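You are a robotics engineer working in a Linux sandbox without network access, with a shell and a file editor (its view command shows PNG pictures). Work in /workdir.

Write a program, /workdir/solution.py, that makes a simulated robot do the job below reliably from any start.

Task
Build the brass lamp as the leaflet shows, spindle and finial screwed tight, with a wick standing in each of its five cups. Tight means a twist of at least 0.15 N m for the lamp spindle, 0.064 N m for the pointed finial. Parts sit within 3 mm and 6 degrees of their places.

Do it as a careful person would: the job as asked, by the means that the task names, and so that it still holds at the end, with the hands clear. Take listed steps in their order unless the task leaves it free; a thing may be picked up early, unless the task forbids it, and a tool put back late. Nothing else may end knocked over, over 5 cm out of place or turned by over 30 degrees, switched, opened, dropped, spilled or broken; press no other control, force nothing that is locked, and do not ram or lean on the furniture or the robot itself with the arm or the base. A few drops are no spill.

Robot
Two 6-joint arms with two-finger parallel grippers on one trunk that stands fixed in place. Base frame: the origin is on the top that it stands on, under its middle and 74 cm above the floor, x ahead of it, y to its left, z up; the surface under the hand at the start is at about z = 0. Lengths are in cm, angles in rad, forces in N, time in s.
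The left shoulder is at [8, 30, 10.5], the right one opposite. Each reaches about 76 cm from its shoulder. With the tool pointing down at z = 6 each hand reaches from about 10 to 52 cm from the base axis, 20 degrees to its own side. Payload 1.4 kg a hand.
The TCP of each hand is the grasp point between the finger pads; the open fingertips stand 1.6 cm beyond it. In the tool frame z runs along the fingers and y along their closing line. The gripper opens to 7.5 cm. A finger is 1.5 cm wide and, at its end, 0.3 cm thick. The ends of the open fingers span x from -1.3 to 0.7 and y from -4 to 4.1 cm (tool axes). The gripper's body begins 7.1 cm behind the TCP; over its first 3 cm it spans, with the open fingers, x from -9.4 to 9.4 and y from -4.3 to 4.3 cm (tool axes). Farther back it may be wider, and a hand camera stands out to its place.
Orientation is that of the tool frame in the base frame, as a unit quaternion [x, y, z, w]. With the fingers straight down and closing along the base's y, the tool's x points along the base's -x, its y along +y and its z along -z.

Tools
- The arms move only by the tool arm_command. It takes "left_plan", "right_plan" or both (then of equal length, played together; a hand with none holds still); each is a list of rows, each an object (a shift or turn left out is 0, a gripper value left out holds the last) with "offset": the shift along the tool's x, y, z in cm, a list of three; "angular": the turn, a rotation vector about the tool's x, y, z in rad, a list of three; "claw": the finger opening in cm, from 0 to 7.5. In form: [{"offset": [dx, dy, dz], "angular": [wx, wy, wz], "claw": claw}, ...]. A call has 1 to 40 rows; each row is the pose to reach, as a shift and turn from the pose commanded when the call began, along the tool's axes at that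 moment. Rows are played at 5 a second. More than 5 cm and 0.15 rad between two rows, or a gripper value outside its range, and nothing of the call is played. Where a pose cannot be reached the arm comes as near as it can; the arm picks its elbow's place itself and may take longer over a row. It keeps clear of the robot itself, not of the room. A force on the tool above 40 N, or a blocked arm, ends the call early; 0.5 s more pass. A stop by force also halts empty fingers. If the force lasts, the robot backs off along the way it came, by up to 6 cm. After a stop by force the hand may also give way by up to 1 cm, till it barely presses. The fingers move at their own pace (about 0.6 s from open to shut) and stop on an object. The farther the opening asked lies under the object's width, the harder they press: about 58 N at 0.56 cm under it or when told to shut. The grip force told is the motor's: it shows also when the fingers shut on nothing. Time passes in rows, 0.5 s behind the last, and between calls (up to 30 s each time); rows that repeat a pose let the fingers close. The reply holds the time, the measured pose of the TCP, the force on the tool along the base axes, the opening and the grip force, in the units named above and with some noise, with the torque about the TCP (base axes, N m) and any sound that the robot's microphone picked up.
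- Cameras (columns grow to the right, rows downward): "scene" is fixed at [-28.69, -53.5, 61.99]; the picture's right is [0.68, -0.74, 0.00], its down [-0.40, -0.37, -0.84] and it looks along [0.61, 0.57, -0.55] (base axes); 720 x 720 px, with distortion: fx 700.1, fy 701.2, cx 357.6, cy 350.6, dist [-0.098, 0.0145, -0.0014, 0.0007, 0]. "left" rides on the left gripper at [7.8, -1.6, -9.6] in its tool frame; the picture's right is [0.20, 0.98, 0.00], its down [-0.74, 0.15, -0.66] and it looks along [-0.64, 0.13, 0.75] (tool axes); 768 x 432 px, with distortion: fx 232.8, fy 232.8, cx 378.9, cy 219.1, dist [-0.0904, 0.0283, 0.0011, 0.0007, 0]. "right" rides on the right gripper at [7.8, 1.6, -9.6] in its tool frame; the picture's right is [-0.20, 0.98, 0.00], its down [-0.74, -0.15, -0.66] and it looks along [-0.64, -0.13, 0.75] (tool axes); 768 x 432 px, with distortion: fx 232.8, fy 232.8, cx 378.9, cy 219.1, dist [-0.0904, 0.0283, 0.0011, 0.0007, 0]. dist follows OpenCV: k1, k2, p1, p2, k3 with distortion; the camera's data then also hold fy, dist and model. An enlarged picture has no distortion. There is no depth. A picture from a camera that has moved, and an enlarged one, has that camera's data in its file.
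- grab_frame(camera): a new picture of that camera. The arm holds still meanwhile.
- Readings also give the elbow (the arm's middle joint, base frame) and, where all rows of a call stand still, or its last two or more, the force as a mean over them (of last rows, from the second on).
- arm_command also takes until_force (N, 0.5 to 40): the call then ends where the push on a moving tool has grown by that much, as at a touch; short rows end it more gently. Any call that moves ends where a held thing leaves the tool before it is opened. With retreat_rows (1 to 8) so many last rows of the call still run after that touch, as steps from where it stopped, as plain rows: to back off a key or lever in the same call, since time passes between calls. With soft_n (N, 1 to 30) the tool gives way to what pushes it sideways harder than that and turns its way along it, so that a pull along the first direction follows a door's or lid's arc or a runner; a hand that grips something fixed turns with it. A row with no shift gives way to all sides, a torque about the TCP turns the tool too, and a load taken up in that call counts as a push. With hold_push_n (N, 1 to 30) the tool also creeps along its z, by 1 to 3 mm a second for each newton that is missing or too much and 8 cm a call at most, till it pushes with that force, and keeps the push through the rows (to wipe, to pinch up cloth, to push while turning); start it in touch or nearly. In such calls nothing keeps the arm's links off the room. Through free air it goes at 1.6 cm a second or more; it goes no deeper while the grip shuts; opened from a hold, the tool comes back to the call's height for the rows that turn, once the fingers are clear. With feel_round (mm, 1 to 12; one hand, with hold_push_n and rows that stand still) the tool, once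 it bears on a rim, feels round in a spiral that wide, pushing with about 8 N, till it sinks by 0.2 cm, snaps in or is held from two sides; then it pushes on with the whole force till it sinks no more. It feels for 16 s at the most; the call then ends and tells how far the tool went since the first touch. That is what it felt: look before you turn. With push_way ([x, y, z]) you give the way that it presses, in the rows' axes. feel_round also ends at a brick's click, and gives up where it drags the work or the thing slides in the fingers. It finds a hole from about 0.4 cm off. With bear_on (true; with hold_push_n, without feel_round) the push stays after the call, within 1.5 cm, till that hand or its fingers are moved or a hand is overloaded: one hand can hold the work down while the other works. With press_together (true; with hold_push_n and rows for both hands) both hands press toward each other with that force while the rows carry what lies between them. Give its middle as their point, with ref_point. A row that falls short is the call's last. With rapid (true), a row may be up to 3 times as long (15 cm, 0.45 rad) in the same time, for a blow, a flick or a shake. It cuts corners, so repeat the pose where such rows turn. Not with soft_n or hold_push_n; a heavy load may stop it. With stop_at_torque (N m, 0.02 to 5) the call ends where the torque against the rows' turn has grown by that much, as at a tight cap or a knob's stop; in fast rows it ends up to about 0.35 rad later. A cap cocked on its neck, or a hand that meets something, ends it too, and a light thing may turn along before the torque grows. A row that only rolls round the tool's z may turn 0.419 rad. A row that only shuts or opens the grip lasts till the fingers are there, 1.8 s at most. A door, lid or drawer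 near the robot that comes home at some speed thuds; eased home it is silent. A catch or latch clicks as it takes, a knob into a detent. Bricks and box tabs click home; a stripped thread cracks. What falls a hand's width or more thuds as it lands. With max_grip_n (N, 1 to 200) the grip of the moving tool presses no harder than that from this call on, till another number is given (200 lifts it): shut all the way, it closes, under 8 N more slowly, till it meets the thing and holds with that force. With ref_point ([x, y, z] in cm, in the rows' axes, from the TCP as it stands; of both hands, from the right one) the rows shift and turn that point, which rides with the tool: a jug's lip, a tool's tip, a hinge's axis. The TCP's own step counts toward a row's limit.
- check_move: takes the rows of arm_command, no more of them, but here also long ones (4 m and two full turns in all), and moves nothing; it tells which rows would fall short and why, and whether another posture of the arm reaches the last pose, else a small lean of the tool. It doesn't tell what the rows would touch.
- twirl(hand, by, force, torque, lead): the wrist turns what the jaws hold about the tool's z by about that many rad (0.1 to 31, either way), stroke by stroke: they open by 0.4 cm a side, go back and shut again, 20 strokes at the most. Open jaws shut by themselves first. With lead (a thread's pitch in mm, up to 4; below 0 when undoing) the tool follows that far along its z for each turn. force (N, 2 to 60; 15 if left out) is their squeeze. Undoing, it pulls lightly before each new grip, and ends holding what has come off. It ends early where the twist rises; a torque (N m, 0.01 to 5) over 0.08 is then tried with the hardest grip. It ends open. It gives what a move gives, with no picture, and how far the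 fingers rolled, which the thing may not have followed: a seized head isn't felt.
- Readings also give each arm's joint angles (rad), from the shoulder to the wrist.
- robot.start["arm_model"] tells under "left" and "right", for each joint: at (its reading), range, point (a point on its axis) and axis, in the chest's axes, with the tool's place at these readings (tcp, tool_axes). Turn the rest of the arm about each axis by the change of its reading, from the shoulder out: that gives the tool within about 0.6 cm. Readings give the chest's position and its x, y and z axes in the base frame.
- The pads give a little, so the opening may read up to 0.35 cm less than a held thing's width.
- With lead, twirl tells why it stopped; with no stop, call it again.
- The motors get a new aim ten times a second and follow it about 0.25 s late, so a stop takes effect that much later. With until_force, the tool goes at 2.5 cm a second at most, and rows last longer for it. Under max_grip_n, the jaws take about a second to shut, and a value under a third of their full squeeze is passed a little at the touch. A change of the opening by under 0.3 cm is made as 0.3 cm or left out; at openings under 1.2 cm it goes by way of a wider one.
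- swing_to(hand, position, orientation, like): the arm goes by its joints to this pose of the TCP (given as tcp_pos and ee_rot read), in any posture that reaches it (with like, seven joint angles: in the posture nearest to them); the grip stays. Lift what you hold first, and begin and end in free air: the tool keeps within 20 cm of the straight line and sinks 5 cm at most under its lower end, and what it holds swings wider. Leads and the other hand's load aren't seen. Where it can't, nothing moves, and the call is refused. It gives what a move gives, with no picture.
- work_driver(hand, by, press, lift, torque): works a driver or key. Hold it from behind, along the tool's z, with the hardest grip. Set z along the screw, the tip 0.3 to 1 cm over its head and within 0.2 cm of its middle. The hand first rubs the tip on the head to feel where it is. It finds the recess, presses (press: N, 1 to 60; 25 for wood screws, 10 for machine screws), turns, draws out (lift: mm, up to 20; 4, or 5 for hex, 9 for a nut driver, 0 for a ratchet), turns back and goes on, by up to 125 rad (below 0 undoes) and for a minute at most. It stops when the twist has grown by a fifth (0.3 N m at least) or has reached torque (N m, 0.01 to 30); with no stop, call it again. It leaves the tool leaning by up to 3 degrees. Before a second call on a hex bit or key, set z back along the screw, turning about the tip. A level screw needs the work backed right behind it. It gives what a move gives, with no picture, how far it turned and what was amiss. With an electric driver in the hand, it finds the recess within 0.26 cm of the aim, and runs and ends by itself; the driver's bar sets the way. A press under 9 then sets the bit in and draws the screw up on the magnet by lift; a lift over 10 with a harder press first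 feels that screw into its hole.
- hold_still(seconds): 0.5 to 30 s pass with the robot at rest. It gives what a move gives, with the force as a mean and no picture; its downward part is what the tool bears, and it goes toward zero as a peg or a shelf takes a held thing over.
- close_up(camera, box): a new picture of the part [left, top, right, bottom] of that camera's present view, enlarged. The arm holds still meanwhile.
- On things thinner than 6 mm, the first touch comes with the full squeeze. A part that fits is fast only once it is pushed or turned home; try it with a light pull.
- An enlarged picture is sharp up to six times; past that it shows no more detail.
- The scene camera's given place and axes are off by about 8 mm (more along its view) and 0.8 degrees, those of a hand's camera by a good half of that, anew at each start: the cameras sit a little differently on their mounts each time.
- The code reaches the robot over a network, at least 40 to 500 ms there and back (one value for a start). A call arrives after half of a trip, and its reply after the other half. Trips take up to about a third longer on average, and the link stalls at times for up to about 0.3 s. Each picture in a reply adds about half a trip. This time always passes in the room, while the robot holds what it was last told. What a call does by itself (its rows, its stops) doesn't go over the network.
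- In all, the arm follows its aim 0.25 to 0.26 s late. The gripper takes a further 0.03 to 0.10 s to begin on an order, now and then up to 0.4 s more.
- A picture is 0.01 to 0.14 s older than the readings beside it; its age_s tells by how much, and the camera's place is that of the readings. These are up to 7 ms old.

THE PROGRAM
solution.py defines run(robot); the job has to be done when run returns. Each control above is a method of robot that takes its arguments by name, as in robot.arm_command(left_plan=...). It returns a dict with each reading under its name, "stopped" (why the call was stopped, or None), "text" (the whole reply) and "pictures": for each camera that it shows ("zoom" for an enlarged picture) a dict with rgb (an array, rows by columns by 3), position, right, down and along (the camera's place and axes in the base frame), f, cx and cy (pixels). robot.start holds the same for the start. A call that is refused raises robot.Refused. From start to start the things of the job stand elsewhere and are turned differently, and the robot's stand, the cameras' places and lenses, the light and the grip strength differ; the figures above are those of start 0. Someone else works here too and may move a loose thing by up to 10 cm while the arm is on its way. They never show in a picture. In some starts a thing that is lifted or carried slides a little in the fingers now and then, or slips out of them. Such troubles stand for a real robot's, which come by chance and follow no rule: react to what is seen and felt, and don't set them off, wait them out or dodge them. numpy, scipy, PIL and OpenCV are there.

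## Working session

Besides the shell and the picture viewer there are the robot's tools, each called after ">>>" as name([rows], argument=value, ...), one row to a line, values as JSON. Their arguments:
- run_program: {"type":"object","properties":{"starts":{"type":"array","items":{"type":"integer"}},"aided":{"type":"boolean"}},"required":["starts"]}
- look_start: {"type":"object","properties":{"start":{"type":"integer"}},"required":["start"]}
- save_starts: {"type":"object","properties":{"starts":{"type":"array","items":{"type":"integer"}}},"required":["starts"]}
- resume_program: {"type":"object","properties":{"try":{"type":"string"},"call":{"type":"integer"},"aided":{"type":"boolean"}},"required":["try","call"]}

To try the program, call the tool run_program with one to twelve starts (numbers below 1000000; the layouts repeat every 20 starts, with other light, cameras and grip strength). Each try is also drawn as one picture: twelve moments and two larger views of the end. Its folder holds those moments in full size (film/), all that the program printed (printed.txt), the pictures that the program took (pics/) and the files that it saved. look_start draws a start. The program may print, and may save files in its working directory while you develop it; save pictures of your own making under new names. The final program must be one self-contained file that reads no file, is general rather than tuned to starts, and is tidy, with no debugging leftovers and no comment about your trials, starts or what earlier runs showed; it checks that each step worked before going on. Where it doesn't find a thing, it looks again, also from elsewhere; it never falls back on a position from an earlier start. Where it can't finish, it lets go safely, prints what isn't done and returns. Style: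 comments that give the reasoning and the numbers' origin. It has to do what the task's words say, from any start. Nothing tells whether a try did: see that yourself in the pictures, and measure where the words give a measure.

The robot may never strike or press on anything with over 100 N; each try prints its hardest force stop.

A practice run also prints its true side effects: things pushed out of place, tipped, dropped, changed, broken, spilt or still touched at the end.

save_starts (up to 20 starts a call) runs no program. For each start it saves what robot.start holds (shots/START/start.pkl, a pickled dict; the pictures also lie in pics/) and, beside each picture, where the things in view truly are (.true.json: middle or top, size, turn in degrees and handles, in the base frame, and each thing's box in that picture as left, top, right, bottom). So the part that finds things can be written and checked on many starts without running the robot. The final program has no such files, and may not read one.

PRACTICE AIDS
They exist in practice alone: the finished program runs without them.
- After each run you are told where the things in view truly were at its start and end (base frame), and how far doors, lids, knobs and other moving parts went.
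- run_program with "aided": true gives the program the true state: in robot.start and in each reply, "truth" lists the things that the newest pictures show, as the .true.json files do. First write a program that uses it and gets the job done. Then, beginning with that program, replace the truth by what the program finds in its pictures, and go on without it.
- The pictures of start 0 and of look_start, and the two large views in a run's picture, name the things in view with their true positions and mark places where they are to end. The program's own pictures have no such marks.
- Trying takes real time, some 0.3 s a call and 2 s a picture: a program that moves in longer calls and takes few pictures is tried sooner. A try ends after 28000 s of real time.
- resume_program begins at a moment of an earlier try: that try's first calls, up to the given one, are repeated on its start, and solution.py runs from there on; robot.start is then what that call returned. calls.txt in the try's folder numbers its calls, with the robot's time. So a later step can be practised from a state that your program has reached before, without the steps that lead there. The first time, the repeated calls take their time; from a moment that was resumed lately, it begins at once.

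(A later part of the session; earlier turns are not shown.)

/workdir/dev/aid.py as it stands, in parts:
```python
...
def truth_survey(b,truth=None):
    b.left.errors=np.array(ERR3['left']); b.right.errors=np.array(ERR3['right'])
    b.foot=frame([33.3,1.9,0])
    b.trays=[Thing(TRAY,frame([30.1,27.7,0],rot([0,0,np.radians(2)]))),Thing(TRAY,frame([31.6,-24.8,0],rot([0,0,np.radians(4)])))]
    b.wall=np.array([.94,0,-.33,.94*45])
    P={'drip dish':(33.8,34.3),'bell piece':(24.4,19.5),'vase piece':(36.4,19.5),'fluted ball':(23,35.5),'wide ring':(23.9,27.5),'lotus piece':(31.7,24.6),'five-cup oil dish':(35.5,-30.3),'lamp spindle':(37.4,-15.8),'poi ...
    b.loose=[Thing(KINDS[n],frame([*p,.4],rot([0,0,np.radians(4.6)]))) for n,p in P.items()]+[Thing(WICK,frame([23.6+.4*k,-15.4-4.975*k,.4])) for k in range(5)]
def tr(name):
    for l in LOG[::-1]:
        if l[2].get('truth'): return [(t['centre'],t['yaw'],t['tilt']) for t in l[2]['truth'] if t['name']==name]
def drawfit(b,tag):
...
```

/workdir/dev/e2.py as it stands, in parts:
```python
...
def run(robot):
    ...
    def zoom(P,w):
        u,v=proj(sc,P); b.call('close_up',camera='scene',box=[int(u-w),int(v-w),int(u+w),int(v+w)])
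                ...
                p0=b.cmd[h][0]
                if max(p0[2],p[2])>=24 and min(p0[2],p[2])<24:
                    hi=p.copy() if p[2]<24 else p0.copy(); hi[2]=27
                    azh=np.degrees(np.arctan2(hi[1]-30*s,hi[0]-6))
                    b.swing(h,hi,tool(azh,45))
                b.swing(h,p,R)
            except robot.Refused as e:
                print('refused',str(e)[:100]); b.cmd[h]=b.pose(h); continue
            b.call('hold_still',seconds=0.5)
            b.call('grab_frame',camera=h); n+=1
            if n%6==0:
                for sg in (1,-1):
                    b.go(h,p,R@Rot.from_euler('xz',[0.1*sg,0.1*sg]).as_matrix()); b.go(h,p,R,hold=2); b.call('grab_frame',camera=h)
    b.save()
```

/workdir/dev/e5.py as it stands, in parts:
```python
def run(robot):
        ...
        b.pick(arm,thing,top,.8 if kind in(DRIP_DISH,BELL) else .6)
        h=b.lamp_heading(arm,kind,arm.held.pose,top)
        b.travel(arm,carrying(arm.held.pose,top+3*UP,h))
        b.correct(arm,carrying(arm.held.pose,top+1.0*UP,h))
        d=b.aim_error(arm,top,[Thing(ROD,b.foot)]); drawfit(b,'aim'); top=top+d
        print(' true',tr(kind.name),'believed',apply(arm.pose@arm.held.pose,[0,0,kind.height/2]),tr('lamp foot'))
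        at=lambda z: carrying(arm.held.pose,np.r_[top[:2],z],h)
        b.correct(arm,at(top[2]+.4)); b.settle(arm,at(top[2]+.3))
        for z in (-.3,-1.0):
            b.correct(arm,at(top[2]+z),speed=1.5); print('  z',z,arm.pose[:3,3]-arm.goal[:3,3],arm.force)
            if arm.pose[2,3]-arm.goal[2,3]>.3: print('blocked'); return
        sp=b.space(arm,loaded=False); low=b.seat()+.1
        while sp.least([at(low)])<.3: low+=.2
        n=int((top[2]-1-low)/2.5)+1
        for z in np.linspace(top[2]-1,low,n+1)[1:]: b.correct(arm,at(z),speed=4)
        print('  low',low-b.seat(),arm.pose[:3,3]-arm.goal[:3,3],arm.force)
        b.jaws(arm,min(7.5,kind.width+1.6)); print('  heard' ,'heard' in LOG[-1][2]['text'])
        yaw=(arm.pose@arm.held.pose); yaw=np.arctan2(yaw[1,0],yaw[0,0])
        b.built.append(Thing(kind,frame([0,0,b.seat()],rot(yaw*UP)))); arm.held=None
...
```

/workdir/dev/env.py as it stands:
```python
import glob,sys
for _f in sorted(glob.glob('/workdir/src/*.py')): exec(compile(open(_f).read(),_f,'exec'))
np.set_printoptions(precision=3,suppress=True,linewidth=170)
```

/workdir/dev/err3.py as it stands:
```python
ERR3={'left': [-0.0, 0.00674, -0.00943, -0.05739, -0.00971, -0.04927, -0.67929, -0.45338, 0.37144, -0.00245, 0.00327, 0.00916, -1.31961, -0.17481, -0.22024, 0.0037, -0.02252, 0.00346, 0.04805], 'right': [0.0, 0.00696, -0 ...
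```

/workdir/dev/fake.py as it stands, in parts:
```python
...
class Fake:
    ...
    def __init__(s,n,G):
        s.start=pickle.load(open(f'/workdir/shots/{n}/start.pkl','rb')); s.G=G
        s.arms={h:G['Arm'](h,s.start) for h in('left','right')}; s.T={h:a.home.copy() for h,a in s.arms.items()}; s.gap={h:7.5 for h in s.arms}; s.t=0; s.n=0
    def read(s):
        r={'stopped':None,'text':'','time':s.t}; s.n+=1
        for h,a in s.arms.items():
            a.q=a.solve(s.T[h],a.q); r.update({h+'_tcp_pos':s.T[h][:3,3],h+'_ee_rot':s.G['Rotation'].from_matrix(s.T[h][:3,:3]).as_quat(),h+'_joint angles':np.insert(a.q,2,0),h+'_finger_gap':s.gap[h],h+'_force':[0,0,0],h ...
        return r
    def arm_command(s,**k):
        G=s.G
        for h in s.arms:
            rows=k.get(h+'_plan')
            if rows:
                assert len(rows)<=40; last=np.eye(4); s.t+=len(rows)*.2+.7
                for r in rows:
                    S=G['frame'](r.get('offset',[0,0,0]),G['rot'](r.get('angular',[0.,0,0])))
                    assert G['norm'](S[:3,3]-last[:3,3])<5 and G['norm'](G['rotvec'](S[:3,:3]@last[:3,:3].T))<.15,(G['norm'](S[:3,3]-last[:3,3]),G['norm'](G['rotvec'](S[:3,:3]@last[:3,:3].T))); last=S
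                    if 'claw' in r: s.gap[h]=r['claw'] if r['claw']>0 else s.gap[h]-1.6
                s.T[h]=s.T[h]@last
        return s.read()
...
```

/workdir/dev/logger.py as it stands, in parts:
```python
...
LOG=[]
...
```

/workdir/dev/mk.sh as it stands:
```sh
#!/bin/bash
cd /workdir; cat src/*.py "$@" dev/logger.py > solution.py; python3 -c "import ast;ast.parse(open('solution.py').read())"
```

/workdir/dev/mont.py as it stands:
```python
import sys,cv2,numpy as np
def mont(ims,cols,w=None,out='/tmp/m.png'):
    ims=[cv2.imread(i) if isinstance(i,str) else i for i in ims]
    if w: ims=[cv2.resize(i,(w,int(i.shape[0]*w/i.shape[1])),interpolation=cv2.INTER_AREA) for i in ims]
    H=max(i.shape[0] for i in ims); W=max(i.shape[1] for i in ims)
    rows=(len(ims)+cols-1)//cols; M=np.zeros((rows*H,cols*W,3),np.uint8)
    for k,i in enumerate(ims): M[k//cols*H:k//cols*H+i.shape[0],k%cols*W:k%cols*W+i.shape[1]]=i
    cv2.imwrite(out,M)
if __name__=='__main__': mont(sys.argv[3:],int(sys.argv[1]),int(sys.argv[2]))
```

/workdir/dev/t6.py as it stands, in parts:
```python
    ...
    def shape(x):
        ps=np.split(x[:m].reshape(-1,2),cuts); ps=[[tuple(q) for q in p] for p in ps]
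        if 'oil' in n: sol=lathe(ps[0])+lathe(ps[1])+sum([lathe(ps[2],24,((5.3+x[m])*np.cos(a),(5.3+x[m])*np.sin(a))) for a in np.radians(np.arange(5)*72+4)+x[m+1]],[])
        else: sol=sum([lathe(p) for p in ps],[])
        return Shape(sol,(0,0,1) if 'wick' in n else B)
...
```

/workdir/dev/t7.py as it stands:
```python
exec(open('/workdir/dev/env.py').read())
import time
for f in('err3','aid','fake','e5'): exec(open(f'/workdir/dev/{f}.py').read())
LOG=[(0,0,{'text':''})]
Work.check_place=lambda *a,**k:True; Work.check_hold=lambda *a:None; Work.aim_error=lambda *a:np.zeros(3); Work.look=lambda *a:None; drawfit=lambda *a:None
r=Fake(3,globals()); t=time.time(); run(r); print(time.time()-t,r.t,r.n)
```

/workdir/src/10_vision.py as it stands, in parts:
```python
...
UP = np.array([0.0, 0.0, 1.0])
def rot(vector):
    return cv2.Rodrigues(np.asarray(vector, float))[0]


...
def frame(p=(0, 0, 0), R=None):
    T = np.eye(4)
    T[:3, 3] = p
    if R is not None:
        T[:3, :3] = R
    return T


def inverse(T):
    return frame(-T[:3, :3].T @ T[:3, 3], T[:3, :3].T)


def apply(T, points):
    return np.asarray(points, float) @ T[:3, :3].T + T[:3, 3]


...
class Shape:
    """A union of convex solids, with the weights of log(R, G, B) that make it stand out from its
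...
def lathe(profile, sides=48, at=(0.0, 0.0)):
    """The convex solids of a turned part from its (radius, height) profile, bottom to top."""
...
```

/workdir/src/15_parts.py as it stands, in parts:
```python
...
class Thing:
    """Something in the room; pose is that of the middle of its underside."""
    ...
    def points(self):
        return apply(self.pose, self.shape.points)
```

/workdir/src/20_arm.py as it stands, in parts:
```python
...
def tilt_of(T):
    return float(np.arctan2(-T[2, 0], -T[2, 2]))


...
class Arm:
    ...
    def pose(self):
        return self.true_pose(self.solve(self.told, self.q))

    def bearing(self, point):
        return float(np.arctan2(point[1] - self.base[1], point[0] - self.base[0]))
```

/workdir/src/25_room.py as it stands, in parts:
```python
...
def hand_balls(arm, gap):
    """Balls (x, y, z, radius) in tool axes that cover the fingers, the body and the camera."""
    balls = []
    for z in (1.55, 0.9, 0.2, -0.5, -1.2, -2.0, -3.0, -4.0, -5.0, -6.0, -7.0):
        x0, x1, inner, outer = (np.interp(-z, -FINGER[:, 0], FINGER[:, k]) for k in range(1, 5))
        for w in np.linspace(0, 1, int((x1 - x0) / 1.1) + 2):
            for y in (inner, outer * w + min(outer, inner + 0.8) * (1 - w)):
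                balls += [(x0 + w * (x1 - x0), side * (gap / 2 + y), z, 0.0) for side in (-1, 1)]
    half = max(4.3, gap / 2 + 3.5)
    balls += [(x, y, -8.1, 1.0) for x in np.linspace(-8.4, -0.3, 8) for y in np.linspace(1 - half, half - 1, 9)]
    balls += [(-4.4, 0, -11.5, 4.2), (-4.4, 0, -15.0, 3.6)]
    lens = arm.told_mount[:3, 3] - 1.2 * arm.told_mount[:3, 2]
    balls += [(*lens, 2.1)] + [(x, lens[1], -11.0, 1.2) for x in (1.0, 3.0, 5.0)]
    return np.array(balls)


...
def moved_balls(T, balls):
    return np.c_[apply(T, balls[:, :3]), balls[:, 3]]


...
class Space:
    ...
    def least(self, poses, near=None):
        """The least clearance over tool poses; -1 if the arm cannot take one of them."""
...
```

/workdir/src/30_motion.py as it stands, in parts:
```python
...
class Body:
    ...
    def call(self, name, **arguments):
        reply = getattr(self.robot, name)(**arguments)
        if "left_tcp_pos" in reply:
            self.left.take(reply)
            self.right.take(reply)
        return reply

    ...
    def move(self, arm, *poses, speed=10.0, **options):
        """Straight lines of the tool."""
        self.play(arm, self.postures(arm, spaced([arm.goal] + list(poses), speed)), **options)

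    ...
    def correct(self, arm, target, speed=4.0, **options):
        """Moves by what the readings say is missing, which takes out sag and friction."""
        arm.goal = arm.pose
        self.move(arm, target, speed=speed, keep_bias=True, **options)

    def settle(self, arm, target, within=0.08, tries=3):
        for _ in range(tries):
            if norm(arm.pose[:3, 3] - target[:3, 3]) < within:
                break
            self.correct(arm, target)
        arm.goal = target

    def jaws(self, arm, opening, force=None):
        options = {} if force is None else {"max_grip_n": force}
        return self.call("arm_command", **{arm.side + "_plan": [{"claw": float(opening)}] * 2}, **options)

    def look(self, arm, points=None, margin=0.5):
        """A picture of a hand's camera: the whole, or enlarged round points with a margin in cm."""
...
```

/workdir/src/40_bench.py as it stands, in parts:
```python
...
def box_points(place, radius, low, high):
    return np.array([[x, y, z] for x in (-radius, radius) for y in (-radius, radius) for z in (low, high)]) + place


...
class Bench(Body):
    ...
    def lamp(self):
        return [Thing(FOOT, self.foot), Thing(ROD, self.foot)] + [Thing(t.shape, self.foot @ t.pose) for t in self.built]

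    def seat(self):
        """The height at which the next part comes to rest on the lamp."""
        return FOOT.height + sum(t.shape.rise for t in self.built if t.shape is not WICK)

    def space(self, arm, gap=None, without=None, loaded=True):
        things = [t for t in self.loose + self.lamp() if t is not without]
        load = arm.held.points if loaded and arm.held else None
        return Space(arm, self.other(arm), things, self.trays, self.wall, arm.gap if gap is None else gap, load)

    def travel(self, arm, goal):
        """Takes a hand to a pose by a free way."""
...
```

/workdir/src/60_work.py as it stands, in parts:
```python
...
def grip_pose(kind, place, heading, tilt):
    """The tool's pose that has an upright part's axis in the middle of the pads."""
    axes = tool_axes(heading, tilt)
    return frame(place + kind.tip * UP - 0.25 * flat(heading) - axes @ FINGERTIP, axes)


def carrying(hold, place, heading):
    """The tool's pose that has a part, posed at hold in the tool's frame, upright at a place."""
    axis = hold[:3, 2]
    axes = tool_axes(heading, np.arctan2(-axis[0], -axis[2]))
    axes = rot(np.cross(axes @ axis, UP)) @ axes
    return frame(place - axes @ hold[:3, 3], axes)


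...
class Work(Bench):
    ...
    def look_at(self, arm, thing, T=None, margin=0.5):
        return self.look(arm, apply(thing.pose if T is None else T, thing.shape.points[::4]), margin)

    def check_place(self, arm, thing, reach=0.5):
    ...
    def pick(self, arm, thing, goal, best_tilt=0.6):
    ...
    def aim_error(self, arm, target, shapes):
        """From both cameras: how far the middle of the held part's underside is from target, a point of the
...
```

```bash
cd /workdir; sed -i "s/if 'claw' in r: s.gap/if 'claw' in r and r is rows[0]: s.gap/" dev/fake.py; python3 dev/t7.py 2>&1 | grep 'low' | cut -c1-12 | tr '\n' ' '; dev/mk.sh dev/err3.py dev/aid.py dev/e5.py
```

```text
  low 14.699   low 12.099   low 1.0999   low 0.0999   low 0.0999   low 0.0999   low 2.4999 
```

>>> run_program(starts=[3], aided=true)

```text
start 3: the program ran to its end; ended at 28 s after 23 calls; force stops 0; side effects: bl drip is still touched; picture: runs/008_start3/film.png
truly, at the start (base frame, cm): lamp foot middle [33.3, 1.9, 9.2], turned 37.0 degrees; drip dish middle [33.8, 34.3, 1.2], turned -88.0 degrees; bell piece middle [24.4, 19.5, 1.5], turned -88.0 degrees; vase piece middle [36.4, 19.5, 2.0], turned -88.0 degrees; fluted ball middle [23.0, 35.5, 1.4], turned -88.0 degrees; wide ring middle [23.9, 27.5, 1.0], turned -88.0 degrees; lotus piece middle [31.7, 24.6, 1.5], turned -88.0 degrees; five-cup oil dish middle [35.5, -30.3, 1.1], turned -86.0 degrees; ghee wick middle [23.6, -15.4, 1.9], turned 94.0 degrees; ghee wick middle [24.0, -20.3, 1.9], turned 94.0 degrees; ghee wick middle [24.4, -25.3, 1.9], turned 94.0 degrees; ghee wick middle [24.8, -30.3, 1.9], turned 94.0 degrees; ghee wick middle [25.2, -35.3, 1.9], turned 94.0 degrees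; lamp spindle middle [37.4, -15.8, 2.6], turned 94.0 degrees; pointed finial middle [30.9, -16.3, 2.4], turned 94.0 degrees; red tray middle [31.6, -24.8, 0.6], turned -86.0 degrees
truly, at the end (base frame, cm): lamp foot middle [33.3, 1.9, 9.2], turned 37.0 degrees; drip dish middle [33.4, 1.8, 19.1], turned -143.0 degrees; bell piece middle [24.4, 19.5, 1.5], turned -88.0 degrees; vase piece middle [36.4, 19.5, 2.0], turned -88.0 degrees; fluted ball middle [23.0, 35.5, 1.4], turned -88.0 degrees; wide ring middle [23.9, 27.5, 1.0], turned -88.0 degrees; lotus piece middle [31.7, 24.6, 1.5], turned -88.0 degrees; five-cup oil dish middle [35.5, -30.3, 1.1], turned -86.0 degrees; ghee wick middle [24.8, -30.3, 1.9], turned 94.0 degrees; ghee wick middle [25.2, -35.3, 1.9], turned 94.0 degrees; lamp spindle middle [37.4, -15.8, 2.6], turned 94.0 degrees; lamp leaflet middle [60.4, 0.4, 13.3], turned -88.0 degrees; red tray middle [31.6, -24.8, 0.6], turned -86.0 degrees; red tray middle [30.1, 27.7, 0.6], turned -88.0 degrees
watch [ 15.257 -15.382  23.494] [46.061 64.004]
grasp drip dish [ 8.816 46.   ]
place drip dish [-0.118  0.155  0.171 -0.006] [0.992]
place drip dish [ 0.038  0.03  -0.046  0.002] [0.937]
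shut 2.15
hold drip dish [-0.055  0.047 -0.173  0.001 -0.    -0.001  0.003] [0.629]
aim [ 0.005  0.021 -0.005 -0.002  0.001  0.001  0.069  0.052 -0.011  0.021 -0.184  0.052] [0.89  0.875 0.855 0.8  ] [123  32 119  30]
 true [([33.0, 2.1, 19.8], -143.0, 2)] believed [33.106  2.22  19.949] [([33.3, 1.9, 9.2], 37.0, 0)]
  z -0.3 [-0.001 -0.11   0.303] [-2.2  2.2  3.3]
blocked
```

```bash
cd /workdir; ls runs/008_start3; cat > /tmp/dbg.py <<'E'
exec(open('/workdir/dev/env.py').read())
for f in('err3','aid','fake'): exec(open(f'/workdir/dev/{f}.py').read())
r=Fake(3,globals()); b=Work(r); truth_survey(b); L=b.left
sp=b.space(L,2.1); hold=inverse(grip_pose(DRIP_DISH,np.zeros(3),0,.8))
for z in (18,17,14,10,7,6):
    T=carrying(hold,np.array([33.3,1.9,z]),-.8); B=moved_balls(T,sp.hand); d=np.hypot(B[:,0]-33.3,B[:,1]-1.9)-.4-B[:,3]+9*(B[:,2]>18.4); print(z,sp.least([T]),d.min(),sp.hand[d.argmin()])
E
python3 /tmp/dbg.py; grep -n "claw" dev/fake.py | cut -c1-160
```

```text
calls.txt
film
film.png
fit_0020_aim.png
log.pkl
pics
printed.txt
solution.py
start.pkl
18 0.8103995414814597 8.396587417576212 [-8.4  0.  -8.1  1. ]
17 0.6666364145541734 0.6666364145541749 [ 0.427 -1.066  1.55   0.   ]
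14 0.6666364145541734 0.6666364145541749 [ 0.427 -1.066  1.55   0.   ]
10 0.6666364145541734 0.6666364145541749 [ 0.427 -1.066  1.55   0.   ]
7 0.6666364145541734 0.6666364145541749 [ 0.427 -1.066  1.55   0.   ]
6 0.38477390852326954 0.6666364145541749 [ 0.427 -1.066  1.55   0.   ]
22:                    if 'claw' in r and r is rows[0]: s.gap[h]=r['claw'] if r['claw']>0 else s.gap[h]-1.6
```

```bash
cd /workdir; sed -i "s/if 'claw' in r and r is rows\[0\]: s.gap\[h\]=r\['claw'\] if r\['claw'\]>0 else s.gap\[h\]-1.6/if 'claw' in r: s.gap[h]=r['claw'] if r['claw']>0 else s.gap[h]-1.6\/len(rows)/" dev/fake.py; python3 dev/t7.py 2>&1 | grep 'low' | cut -c1-12 | tr '\n' ' '
python3 - <<'E'
s=open('/workdir/dev/e5.py').read()
s=s.replace("for z in (-.3,-1.0):","for z in (-.2,-.6,-1.0):").replace("arm.pose[2,3]-arm.goal[2,3]>.3:","arm.pose[2,3]-arm.goal[2,3]>.55:")
open('/workdir/dev/e5.py','w').write(s)
E
dev/mk.sh dev/err3.py dev/aid.py dev/e5.py
```

```text
  low 2.7000   low 0.0999   low 1.0999   low 0.0999   low 0.0999   low 0.0999   low 0.0999 
```

View /workdir/runs/008_start3/fit_0020_aim.png

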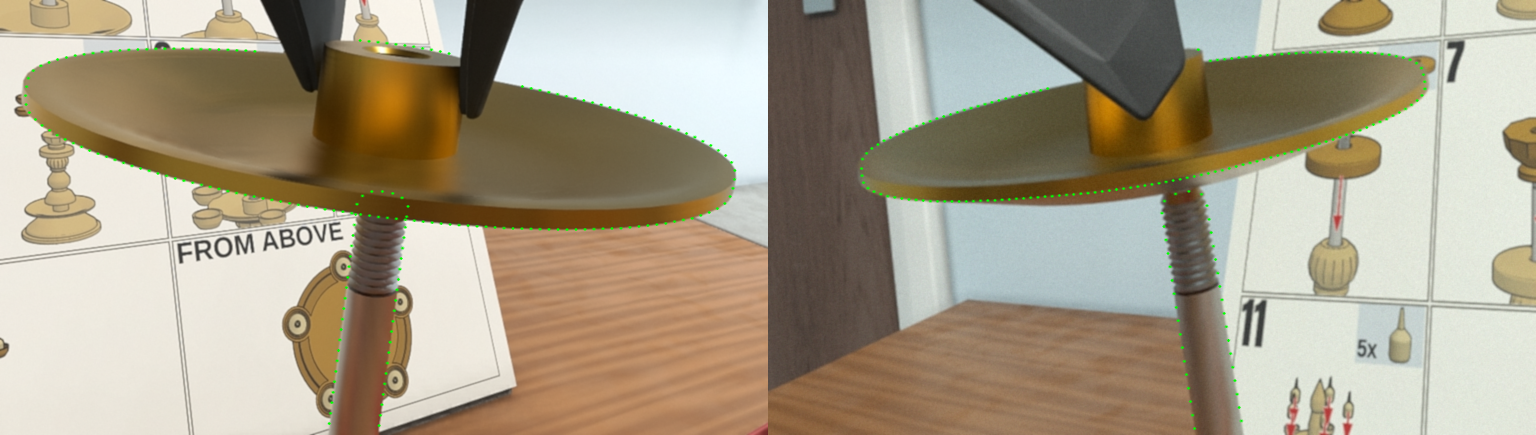

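>>> run_program(starts=[3], aided=true)

```text
start 3: the program crashed; ended at 280 s after 243 calls; force stops 1, the hardest at 40 N; side effects: none; picture: runs/009_start3/film.png
truly, at the start (base frame, cm): lamp foot middle [33.3, 1.9, 9.2], turned 37.0 degrees; drip dish middle [33.8, 34.3, 1.2], turned -88.0 degrees; bell piece middle [24.4, 19.5, 1.5], turned -88.0 degrees; vase piece middle [36.4, 19.5, 2.0], turned -88.0 degrees; fluted ball middle [23.0, 35.5, 1.4], turned -88.0 degrees; wide ring middle [23.9, 27.5, 1.0], turned -88.0 degrees; lotus piece middle [31.7, 24.6, 1.5], turned -88.0 degrees; five-cup oil dish middle [35.5, -30.3, 1.1], turned -86.0 degrees; ghee wick middle [23.6, -15.4, 1.9], turned 94.0 degrees; ghee wick middle [24.0, -20.3, 1.9], turned 94.0 degrees; ghee wick middle [24.4, -25.3, 1.9], turned 94.0 degrees; ghee wick middle [24.8, -30.3, 1.9], turned 94.0 degrees; ghee wick middle [25.2, -35.3, 1.9], turned 94.0 degrees; lamp spindle middle [37.4, -15.8, 2.6], turned 94.0 degrees; pointed finial middle [30.9, -16.3, 2.4], turned 94.0 degrees; red tray middle [31.6, -24.8, 0.6], turned -86.0 degrees
truly, at the end (base frame, cm): lamp foot middle [33.3, 1.9, 9.2], turned 36.0 degrees; drip dish middle [33.3, 1.9, 4.0], turned -149.0 degrees; bell piece middle [33.4, 1.9, 5.9], turned -67.0 degrees; vase piece middle [33.4, 1.9, 8.6], turned -117.0 degrees; fluted ball middle [33.4, 1.9, 11.2], turned -177.0 degrees; wide ring middle [33.3, 1.8, 12.8], turned -150.0 degrees; lotus piece middle [33.3, 1.8, 14.5], turned -121.0 degrees; five-cup oil dish middle [33.5, 2.3, 16.3], turned -31.0 degrees; ghee wick middle [23.6, -15.4, 1.9], turned 94.0 degrees; ghee wick middle [24.0, -20.3, 1.9], turned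 94.0 degrees; ghee wick middle [24.4, -25.3, 1.9], turned 94.0 degrees; lamp spindle middle [37.4, -15.8, 2.6], turned 94.0 degrees; pointed finial middle [30.9, -16.3, 2.4], turned 94.0 degrees; red tray middle [31.6, -24.8, 0.6], turned -86.0 degrees; red tray middle [30.1, 27.7, 0.6], turned -88.0 degrees; lamp leaflet middle [60.4, 0.4, 13.3], turned -88.0 degrees
.1]
  heard False
 end 170 [([33.3, 1.8, 12.8], -150.0, 0)] [([33.3, 1.9, 9.2], 36.0, 0)]
grasp lotus piece [-11.849  34.   ]
place lotus piece [ 0.061  0.047  0.002 -0.026] [0.661]
place lotus piece [-0.023  0.008  0.048  0.012] [0.769]
shut 3.98
hold lotus piece [-0.025  0.074  0.022  0.007 -0.021 -0.005  0.035] [0.579]
aim [ 0.008 -0.002 -0.011  0.006  0.015 -0.005  0.032 -0.098  0.052 -0.142 -0.342  0.02 ] [0.835 0.845 0.628 0.888] [106  38 115  30]
 true [([32.9, 2.4, 20.1], -121.0, 4)] believed [32.892  2.339 20.133] [([33.3, 1.9, 9.2], 36.0, 0)]
  z -0.2 [-0.087  0.143  0.049] [ 2.2 -2.3  1. ]
  z -0.6 [-0.151  0.052  0.019] [ 1.4 -0.2 -1.9]
  z -1.0 [-0.083  0.075  0.052] [ 0.8  0.4 -0.9]
  low 0.09999999999999964 [-0.05  -0.061 -0.012] [ 1.3 -1.2 -0.7]
  heard False
 end 201 [([33.3, 1.9, 14.5], -121.0, 0)] [([33.3, 1.9, 9.2], 36.0, 0)]
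watch [16.57  17.324 19.672] [-13.267  62.92 ]
grasp five-cup oil dish [-0.563 34.   ]
place five-cup oil dish [-0.109 -0.071  0.12  -0.001] [0.815]
place five-cup oil dish [-0.003  0.035  0.113 -0.   ] [0.853]
shut 2.12
hold five-cup oil dish [ 0.168  0.067 -0.076 -0.001 -0.009  0.     0.076] [0.771]
aim [ 0.024  0.002 -0.036 -0.     0.004 -0.     0.012 -0.007 -0.055  0.187 -0.235 -0.098] [0.657 0.31  0.631 0.401] [146  48 149  45]
 true [([33.0, 1.8, 19.3], -31.0, 2)] believed [32.942  1.517 19.625] [([33.3, 1.9, 9.2], 36.0, 0)]
  z -0.2 [0.109 0.137 0.167] [ 0.1  1.2 -0.9]
  z -0.6 [ 0.135  0.088 -0.215] [ 2.1  2.5 -0.3]
  z -1.0 [0.043 0.145 0.036] [ 2.8  3.8 -0.2]
  low 0.09999999999999964 [0.121 0.107 0.23 ] [ 0.3  1.9 -2.7]
  heard False
 end 236 [([33.5, 2.3, 16.3], -31.0, 0)] [([33.3, 1.9, 9.2], 36.0, 0)]
grasp lamp spindle [12.356 38.   ]
place lamp spindle [ 0.232  0.055  0.022 -0.109] [0.693]
place lamp spindle [-0.306 -0.027 -0.115  0.046] [0.381]
Traceback (most recent call last):
  File "solution.py", line 1017, in run
    try: _run(robot)
         ~~~~^^^^^^^
  File "solution.py", line 1001, in run
    b.pick(R,[t for t in b.loose if t.shape is SPINDLE][0],top,.65)
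    ~~~~~~^^^^^^^^^^^^^^^^^^^^^^^^^^^^^^^^^^^^^^^^^^^^^^^^^^^^^^^^^
  File "solution.py", line 893, in pick
    raise Trouble("the %s is not where it was" % kind.name)
<run_path>.Trouble: the lamp spindle is not where it was
```

```bash
cd /workdir; head -c 5200 runs/009_start3/printed.txt | grep -v 'heard False\|  z -0.6' | cut -c1-170; python3 - <<'E'
import sys,glob; sys.path.insert(0,'dev')
from mont import mont
import cv2
P=sorted(glob.glob('runs/009_start3/pics/*zoom.png')); Fi=sorted(glob.glob('runs/009_start3/fit*.png'))
a=[cv2.imread(f)[::-1,::-1] for f in P[-3:]]+[cv2.imread(Fi[-1])[:,:768],cv2.imread(Fi[-1])[:,768:],cv2.imread(Fi[1])[:,768:]]
mont(a,3,600)
E
```

```text
watch [ 15.257 -15.382  23.494] [46.061 64.004]
grasp drip dish [ 8.816 46.   ]
place drip dish [-0.135  0.188  0.159  0.004] [0.984]
place drip dish [ 0.046 -0.036 -0.047  0.018] [0.92]
shut 2.15
hold drip dish [ 0.024  0.07  -0.068 -0.001  0.005  0.001  0.006] [0.632]
aim [ 0.008  0.011  0.034 -0.003 -0.004  0.003 -0.038  0.001  0.     0.018 -0.122 -0.037] [0.903 0.93  0.879 0.857] [123  30 112  28]
 true [([33.1, 2.2, 19.6], -148.0, 1)] believed [33.121  2.271 19.668] [([33.3, 1.9, 9.2], 37.0, 0)]
  z -0.2 [-0.017  0.082 -0.182] [ 1.8 -1.8 -1.4]
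  z -1.0 [-0.018 -0.025 -0.004] [ 2.3 -1.2 -1.8]
  low 2.700000000000002 [-0.043 -0.143  0.386] [-6.2  7.1 10.3]
STOP 35 arm_command stopped in row 1 (left hand): the force on the tool passed its limit at 40 N (the readings are from after the stop); the commanded pose is now the mea
 end 37 [([33.3, 1.9, 4.0], -149.0, 0)] [([33.3, 1.9, 9.2], 36.0, 0)]
grasp bell piece [-65.701  46.   ]
place bell piece [ 0.01  -0.019  0.034  0.022] [0.986]
place bell piece [ 0.059 -0.02   0.034  0.031] [0.755]
shut 2.12
hold bell piece [-0.034  0.116  0.022  0.001  0.014 -0.001  0.007] [0.698]
aim [ 0.022 -0.014 -0.09  -0.002 -0.011  0.002  0.012 -0.063  0.    -0.02  -0.215  0.049] [0.814 0.881 1.    0.842] [106  28  97  26]
 true [([33.1, 2.3, 20.0], -67.0, 1)] believed [33.089  2.251 20.135] [([33.3, 1.9, 9.2], 36.0, 0)]
  z -0.2 [-0.085  0.006 -0.025] [ 1.1 -1.3 -0.8]
  z -1.0 [-0.05   0.047 -0.188] [ 1.2 -1.3  0.1]
  low 0.2999999999999998 [ 0.03  -0.012  0.252] [-5.6  5.1  9.4]
 end 75 [([33.3, 1.9, 5.9], -67.0, 0)] [([33.3, 1.9, 9.2], 36.0, 0)]
grasp vase piece [-19.044  34.   ]
place vase piece [ 0.073 -0.053  0.053  0.036] [0.914]
place vase piece [-0.14   0.07   0.04   0.005] [0.779]
shut 3.19
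hold vase piece [ 0.202  0.07  -0.023  0.003  0.003 -0.002 -0.01 ] [0.783]
aim [-0.006 -0.002  0.013  0.002 -0.001 -0.001 -0.072 -0.024  0.11  -0.036 -0.084  0.031] [0.868 0.897 0.986 0.929] [101  39  73  28]
 true [([33.1, 2.3, 20.5], -115.0, 2)] believed [32.976  2.301 20.612] [([33.3, 1.9, 9.2], 36.0, 0)]
  z -0.2 [-0.022  0.19   0.006] [ 0.6 -1.7  0.8]
  z -1.0 [-0.033 -0.012 -0.182] [ 0.5 -1.  -0.2]
  low 1.0999999999999996 [-0.074  0.015  0.185] [-1.5  1.2  3.7]
 end 108 [([33.4, 1.9, 8.6], -117.0, 0)] [([33.3, 1.9, 9.2], 36.0, 0)]
grasp fluted ball [41.968 34.   ]
place fluted ball [-0.154  0.016  0.001  0.006] [0.731]
place fluted ball [-0.013 -0.026  0.056  0.034] [0.591]
shut 3.03
hold fluted ball [-0.099  0.124  0.257  0.001  0.081 -0.001 -0.003] [0.673]
aim [ 0.079 -0.018 -0.066  0.001 -0.033 -0.     0.099 -0.233  0.001  0.199 -0.215 -0.111] [0.652 0.907 0.95  0.851] [84 38 63 30]
 true [([32.8, 2.4, 20.0], -177.0, 3)] believed [32.921  2.169 19.995] [([33.3, 1.9, 9.2], 36.0, 0)]
  z -0.2 [-0.109  0.149  0.024] [ 2.3 -0.7  0.9]
  z -1.0 [-0.12  0.05 -0.15] [ 1.2 -0.5 -0.1]
  low 0.09999999999999964 [-0.012  0.054  0.17 ] [0.7 0.1 0.1]
 end 140 [([33.4, 1.9, 11.2], -177.0, 0)] [([33.3, 1.9, 9.2], 36.0, 0)]
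grasp wide ring [16.076 34.   ]
place wide ring [-0.073  0.074  0.058 -0.014] [0.98]
place wide ring [-0.025 -0.09   0.03   0.013] [0.846]
shut 4.78
hold wide ring [ 0.104  0.082  0.048 -0.003 -0.005  0.003 -0.024] [0.618]
aim [ 0.011  0.008  0.005 -0.004  0.006  0.003 -0.058 -0.123  0.108 -0.007 -0.157  0.022] [0.705 0.96  0.81  0.834] [105  32  93  31]
 true [([33.1, 2.3, 19.5], -150.0, 2)] believed [33.048  2.21  19.575] [([33.3, 1.9, 9.2], 36.0, 0)]
  z -0.2 [-0.07  -0.129  0.118] [1.  0.2 1.7]
  z -1.0 [-0.024  0.021  0.088] [ 0.  -2.1  0.2]
  low 0.09999999999999964 [0.056 0.061 0.071] [ 2.  -1.9 -1.1]
 end 170 [([33.3, 1.8, 12.8], -150.0, 0)] [([33.3, 1.9, 9.2], 36.0, 0)]
grasp lotus piece [-11.849  34.   ]
place lotus piece [ 0.061  0.047  0.002 -0.026] [0.661]
place lotus piece [-0.023  0.008  0.048  0.012] [0.769]
shut 3.98
hold lotus piece [-0.025  0.074  0.022  0.007 -0.021 -0.005  0.035] [0.579]
aim [ 0.008 -0.002 -0.011  0.006  0.015 -0.005  0.032 -0.098  0.052 -0.142 -0.342  0.02 ] [0.835 0.845 0.628 0.888] [106  38 115  30]
 true [([32.9, 2.4, 20.1], -121.0, 4)] believed [32.892  2.339 20.133] [([33.3, 1.9, 9.2], 36.0, 0)]
  z -0.2 [-0.087  0.143  0.049] [ 2.2 -2.3  1. ]
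  z -1.0 [-0.083  0.075  0.052] [ 0.8  0.4 -0.9]
  low 0.09999999999999964 [-0.05  -0.061 -0.012] [ 1.3 -1.2 -0.7]
 end 201 [([33.3, 1.9, 14.5], -121.0, 0)] [([33.3, 1.9, 9.2], 36.0, 0)]
watch [16.57  17.324 19.672] [-13.267  62.92 ]
grasp five-cup oil dish [-0.563 34.   ]
place five-cup oil dish [-0.109 -0.071  0.12  -0.001] [0.815]
place five-cup oil dish [-0.003  0.035  0.113 -0.   ] [0.853]
shut 2.12
hold five-cup oil dish [ 0.168  0.067 -0.076 -0.001 -0.009  0.     0.076] [0.771]
aim [ 0.024  0.002 -0.036 -0.     0.004 -0.     0.012 -0.007 -0.055  0.187 -0.235 -0.098] [0.657 0.31  0.631 0.401] [146
```

View /tmp/m.png

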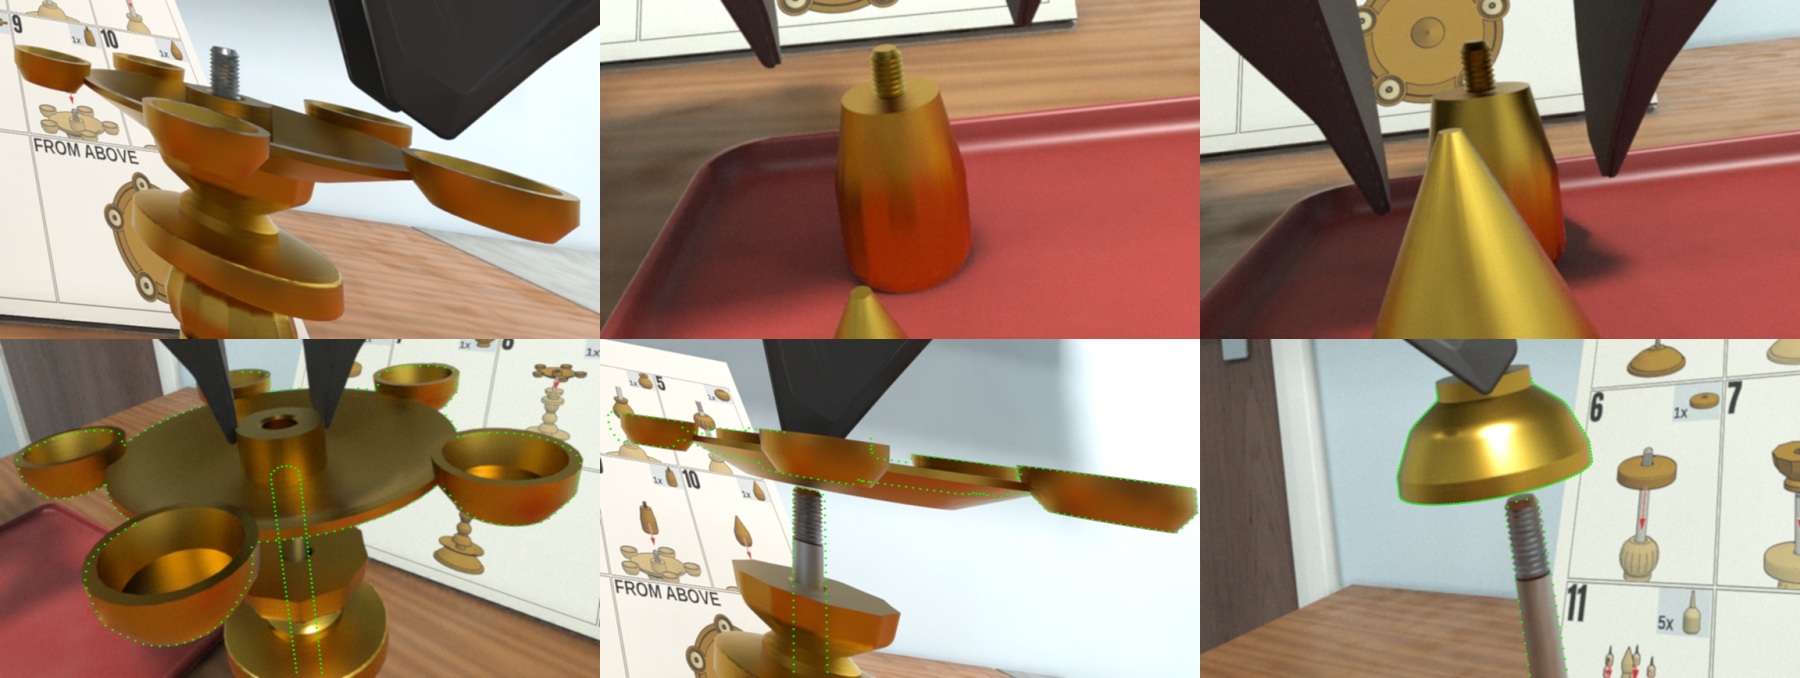

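```bash
cd /workdir; sed -n '233,239p' runs/009_start3/calls.txt; python3 - <<'E'
s=open('src/25_room.py').read()
s=s.replace("[(x, y, -8.1, 1.0) for","[(x, y, -7.4, 1.0) for")
open('src/25_room.py','w').write(s)
s=open('src/60_work.py').read()
s=s.replace('''        return self.look(arm, apply(thing.pose if T is None else T, thing.shape.points[::4]), margin)
''','''        view = self.look(arm, apply(thing.pose if T is None else T, thing.shape.points[::4]), margin)
        view.blinds += [apply(inverse(view.pose) @ t.pose, s) for t in self.loose + self.lamp() if t is not thing for s in t.shape.solids]
        return view
''')
open('src/60_work.py','w').write(s)
E
cat >> dev/aid.py <<'E'
def resumed(robot,n=3):
    import pickle
    now=robot.start; robot.start=pickle.load(open(f'/workdir/shots/{n}/start.pkl','rb'))
    b=Work(robot); truth_survey(b); b.call('hold_still',seconds=.5)
    for a in (b.left,b.right): a.aim=a.told.copy(); a.goal=a.pose
    return b
def stacked(b,kinds):
    for k in kinds:
        b.loose.remove([t for t in b.loose if t.shape is k][0]); b.built.append(Thing(k,frame([0,0,b.seat()],rot([0,0,np.radians(-31+90.6)]))))
def span(b,arm,kind,place,tilt):
    sp=b.space(arm,kind.width+1.2,loaded=False); h0=arm.bearing(place); out=[]
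    for s in (1,-1):
        h=0
        while h<1.5 and sp.least([grip_pose(kind,place,h0+s*(h+.05),tilt)])>.3: h+=.05
        out.append(h0+s*(h-.05))
    return out
E
cat > dev/e6.py <<'E'
def run(robot):
    b=resumed(robot); L,R=b.left,b.right; stacked(b,STACK); top=b.foot[:3,3]+ROD_TOP*UP
    for t in (25,30,35,40,45,50,55,60): print(t,np.degrees(span(b,R,SPINDLE,top,np.radians(t))))
    b.pick(R,[t for t in b.loose if t.shape is SPINDLE][0],top,.75)
    tilt=tilt_of(R.pose); hi,lo=span(b,R,SPINDLE,top,tilt); h=R.bearing(top)
    b.travel(R,carrying(R.held.pose,top+3*UP,h)); b.correct(R,carrying(R.held.pose,top+1*UP,h))
    b.look(L,apply(R.pose,R.held.points))
    top=top+b.aim_error(R,top,[Thing(Shape(lathe([(.4,17),(.4,18.3),(.3,18.4)]),None),b.foot)]); drawfit(b,'aim')
    at=lambda z,h: carrying(R.held.pose,top+z*UP,h)
    b.move(R,at(1,hi)); b.correct(R,at(.3,hi)); b.settle(R,at(.3,hi))
    def show(tag): print(tag,len(LOG),'z %.2f'%(R.pose@R.held.pose)[2,3],R.pose[:3,3]-R.goal[:3,3],R.force,R.torque,R.gap,tr('lamp spindle'),tr('lamp foot'),[l for l in LOG[-1][2]['text'].split('\n') if 'heard' in l])
    for z in (0,-.2,-.4,-.6,-.8,-1.):
        b.correct(R,at(z,hi),speed=1.5); show('down %.1f'%z)
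        if R.pose[2,3]-R.goal[2,3]>.22 and R.force[2]>3: break
    b.look(L,box_points(top,1.5,-2,4.5))
    z=(R.pose@R.held.pose)[2,3]-top[2]
    b.move(R,at(z-.05,(hi+lo)/2),keep_bias=True); show('mid'); b.move(R,at(z-.1,lo),keep_bias=True); show('end')
    b.look(L,box_points(top,1.5,-2,4.5))
    print('HOLD',R.held.pose.round(4).tolist(),top,hi,lo,z)
    for k in range(8):
        b.jaws(R,3.7); show('open'); b.move(R,at(z,hi)); b.settle(R,at(z,hi)); b.jaws(R,0,10); show('shut')
        z-=.04; b.move(R,at(z,lo),keep_bias=True); show('turned')
    b.jaws(R,3.7); b.look(L,box_points(top,1.5,-2,4.5)); b.look(R,box_points(top,1.5,-2,4.5))
E
dev/mk.sh dev/err3.py dev/aid.py dev/e6.py
```

```text
233 268.9 s arm_command
234 270.2 s arm_command
235 271.9 s arm_command
236 272.1 s close_up
237 273.5 s arm_command
238 274.2 s check_move
239 274.8 s check_move
```

>>> resume_program(try="runs/009_start3", call=235, aided=true)

```text
start 3: the program ran to its end; ended at 434 s after 89 calls; force stops 1, the hardest at 40 N; side effects: none; picture: runs/010_start3/film.png
truly, at the start (base frame, cm): lamp foot middle [33.3, 1.9, 9.2], turned 37.0 degrees; drip dish middle [33.8, 34.3, 1.2], turned -88.0 degrees; bell piece middle [24.4, 19.5, 1.5], turned -88.0 degrees; vase piece middle [36.4, 19.5, 2.0], turned -88.0 degrees; fluted ball middle [23.0, 35.5, 1.4], turned -88.0 degrees; wide ring middle [23.9, 27.5, 1.0], turned -88.0 degrees; lotus piece middle [31.7, 24.6, 1.5], turned -88.0 degrees; five-cup oil dish middle [35.5, -30.3, 1.1], turned -86.0 degrees; ghee wick middle [23.6, -15.4, 1.9], turned 94.0 degrees; ghee wick middle [24.0, -20.3, 1.9], turned 94.0 degrees; ghee wick middle [24.4, -25.3, 1.9], turned 94.0 degrees; ghee wick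 middle [24.8, -30.3, 1.9], turned 94.0 degrees; ghee wick middle [25.2, -35.3, 1.9], turned 94.0 degrees; lamp spindle middle [37.4, -15.8, 2.6], turned 94.0 degrees; pointed finial middle [30.9, -16.3, 2.4], turned 94.0 degrees; red tray middle [31.6, -24.8, 0.6], turned -86.0 degrees
truly, at the end (base frame, cm): lamp foot middle [33.3, 1.9, 9.2], turned 36.0 degrees; drip dish middle [33.3, 1.9, 4.0], turned -149.0 degrees; bell piece middle [33.3, 1.9, 5.9], turned -67.0 degrees; vase piece middle [33.4, 1.9, 8.6], turned -117.0 degrees; fluted ball middle [33.4, 1.9, 11.2], turned -177.0 degrees; wide ring middle [33.3, 1.9, 12.8], turned -149.0 degrees; lotus piece middle [33.3, 1.9, 14.5], turned -121.0 degrees; five-cup oil dish middle [33.6, 2.3, 16.3], turned -31.0 degrees; ghee wick middle [23.6, -15.4, 1.9], turned 94.0 degrees; ghee wick middle [24.0, -20.3, 1.9], turned 94.0 degrees; ghee wick middle [24.4, -25.3, 1.9], turned 94.0 degrees; ghee wick middle [24.8, -30.3, 1.9], turned 94.0 degrees; ghee wick middle [25.2, -35.3, 1.9], turned 94.0 degrees; lamp spindle middle [33.3, 1.9, 19.5], turned -107.0 degrees; pointed finial middle [30.9, -16.3, 2.4], turned 94.0 degrees; red tray middle [30.1, 27.7, 0.6], turned -88.0 degrees
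17.53 [ 0.039 -0.083 -0.112] [-0.9  -0.26  0.29] [ 0.06 -0.08  0.  ] 2.44 [([33.3, 1.9, 19.8], -148.0, 0)] [([33.3, 1.9, 9.2], 36.0, 0)] []
turned 54 z 17.52 [-0.01   0.002 -0.088] [2.2 1.  0.6] [-0.14  0.08  0.06] 2.43 [([33.3, 1.9, 19.7], 99.0, 0)] [([33.3, 1.9, 9.2], 36.0, 0)] []
open 55 z 17.67 [-0.037  0.036  0.063] [-0.15 -1.34 -1.  ] [-0.01 -0.07 -0.01] 3.73 [([33.3, 1.9, 19.7], 98.0, 0)] [([33.3, 1.9, 9.2], 36.0, 0)] []
shut 58 z 17.53 [-0.012 -0.052 -0.076] [-1.13 -0.09 -0.13] [ 0.02 -0.09 -0.01] 2.44 [([33.3, 1.9, 19.7], 98.0, 0)] [([33.3, 1.9, 9.2], 36.0, 0)] []
turned 59 z 17.51 [-0.009  0.015 -0.057] [ 2.7 -2.   0. ] [-0.15  0.09  0.1 ] 2.44 [([33.3, 1.9, 19.7], -16.0, 0)] [([33.3, 1.9, 9.2], 36.0, 0)] []
open 60 z 17.55 [-0.152  0.007 -0.018] [ 0.64 -0.46 -1.  ] [ 0.04 -0.02  0.01] 3.74 [([33.3, 1.9, 19.7], -17.0, 0)] [([33.3, 1.9, 9.2], 36.0, 0)] []
shut 65 z 17.51 [-0.054  0.049 -0.061] [-1.21 -0.56  0.24] [ 0.08 -0.16  0.02] 2.47 [([33.3, 1.9, 19.7], -17.0, 0)] [([33.3, 1.9, 9.2], 36.0, 0)] []
turned 66 z 17.46 [ 0.113  0.011 -0.072] [ 0.3 -2.8 -0.7] [-0.03 -0.08  0.01] 2.47 [([33.3, 1.9, 19.7], -131.0, 0)] [([33.3, 1.9, 9.2], 36.0, 0)] []
open 67 z 17.40 [ 0.043  0.021 -0.135] [ 1.    1.1  -0.02] [-0.04  0.02  0.  ] 3.67 [([33.3, 1.9, 19.7], -131.0, 0)] [([33.3, 1.9, 9.2], 36.0, 0)] []
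shut 71 z 17.58 [-0.033 -0.013  0.054] [ 0.17 -0.24  1.34] [-0.04 -0.08 -0.07] 2.5 [([33.3, 1.9, 19.7], -131.0, 0)] [([33.3, 1.9, 9.2], 36.0, 0)] []
turned 72 z 17.55 [0.122 0.009 0.051] [ 0.9 -3.4 -0.3] [-0.09 -0.03  0.02] 2.46 [([33.3, 1.9, 19.6], 122.0, 0)] [([33.3, 1.9, 9.2], 36.0, 0)] []
open 73 z 17.37 [-0.058  0.022 -0.124] [1.57 1.25 0.05] [-0.03 -0.02 -0.01] 3.67 [([33.3, 1.9, 19.6], 122.0, 0)] [([33.3, 1.9, 9.2], 36.0, 0)] []
shut 78 z 17.36 [-0.013 -0.006 -0.134] [-0.2   0.33  0.11] [ 0.02 -0.1   0.  ] 2.44 [([33.3, 1.9, 19.6], 122.0, 0)] [([33.3, 1.9, 9.2], 36.0, 0)] []
turned 79 z 17.36 [ 0.073  0.052 -0.091] [ 1.4 -1.8  0.2] [-0.15  0.06  0.07] 2.44 [([33.3, 1.9, 19.6], 8.0, 0)] [([33.3, 1.9, 9.2], 36.0, 0)] []
open 80 z 17.56 [-0.017  0.217  0.108] [-0.43 -2.13 -2.11] [0.03 0.02 0.02] 3.74 [([33.3, 1.9, 19.6], 8.0, 0)] [([33.3, 1.9, 9.2], 36.0, 0)] []
shut 85 z 17.43 [-0.043  0.047 -0.02 ] [-0.77  0.16 -0.12] [ 0.01 -0.07 -0.01] 2.46 [([33.3, 1.9, 19.6], 8.0, 0)] [([33.3, 1.9, 9.2], 36.0, 0)] []
turned 86 z 17.41 [ 0.09   0.051 -0.001] [ 0.6 -2.5 -0.2] [-0.12  0.09  0.04] 2.44 [([33.3, 1.9, 19.5], -106.0, 0)] [([33.3, 1.9, 9.2], 36.0, 0)] []
```

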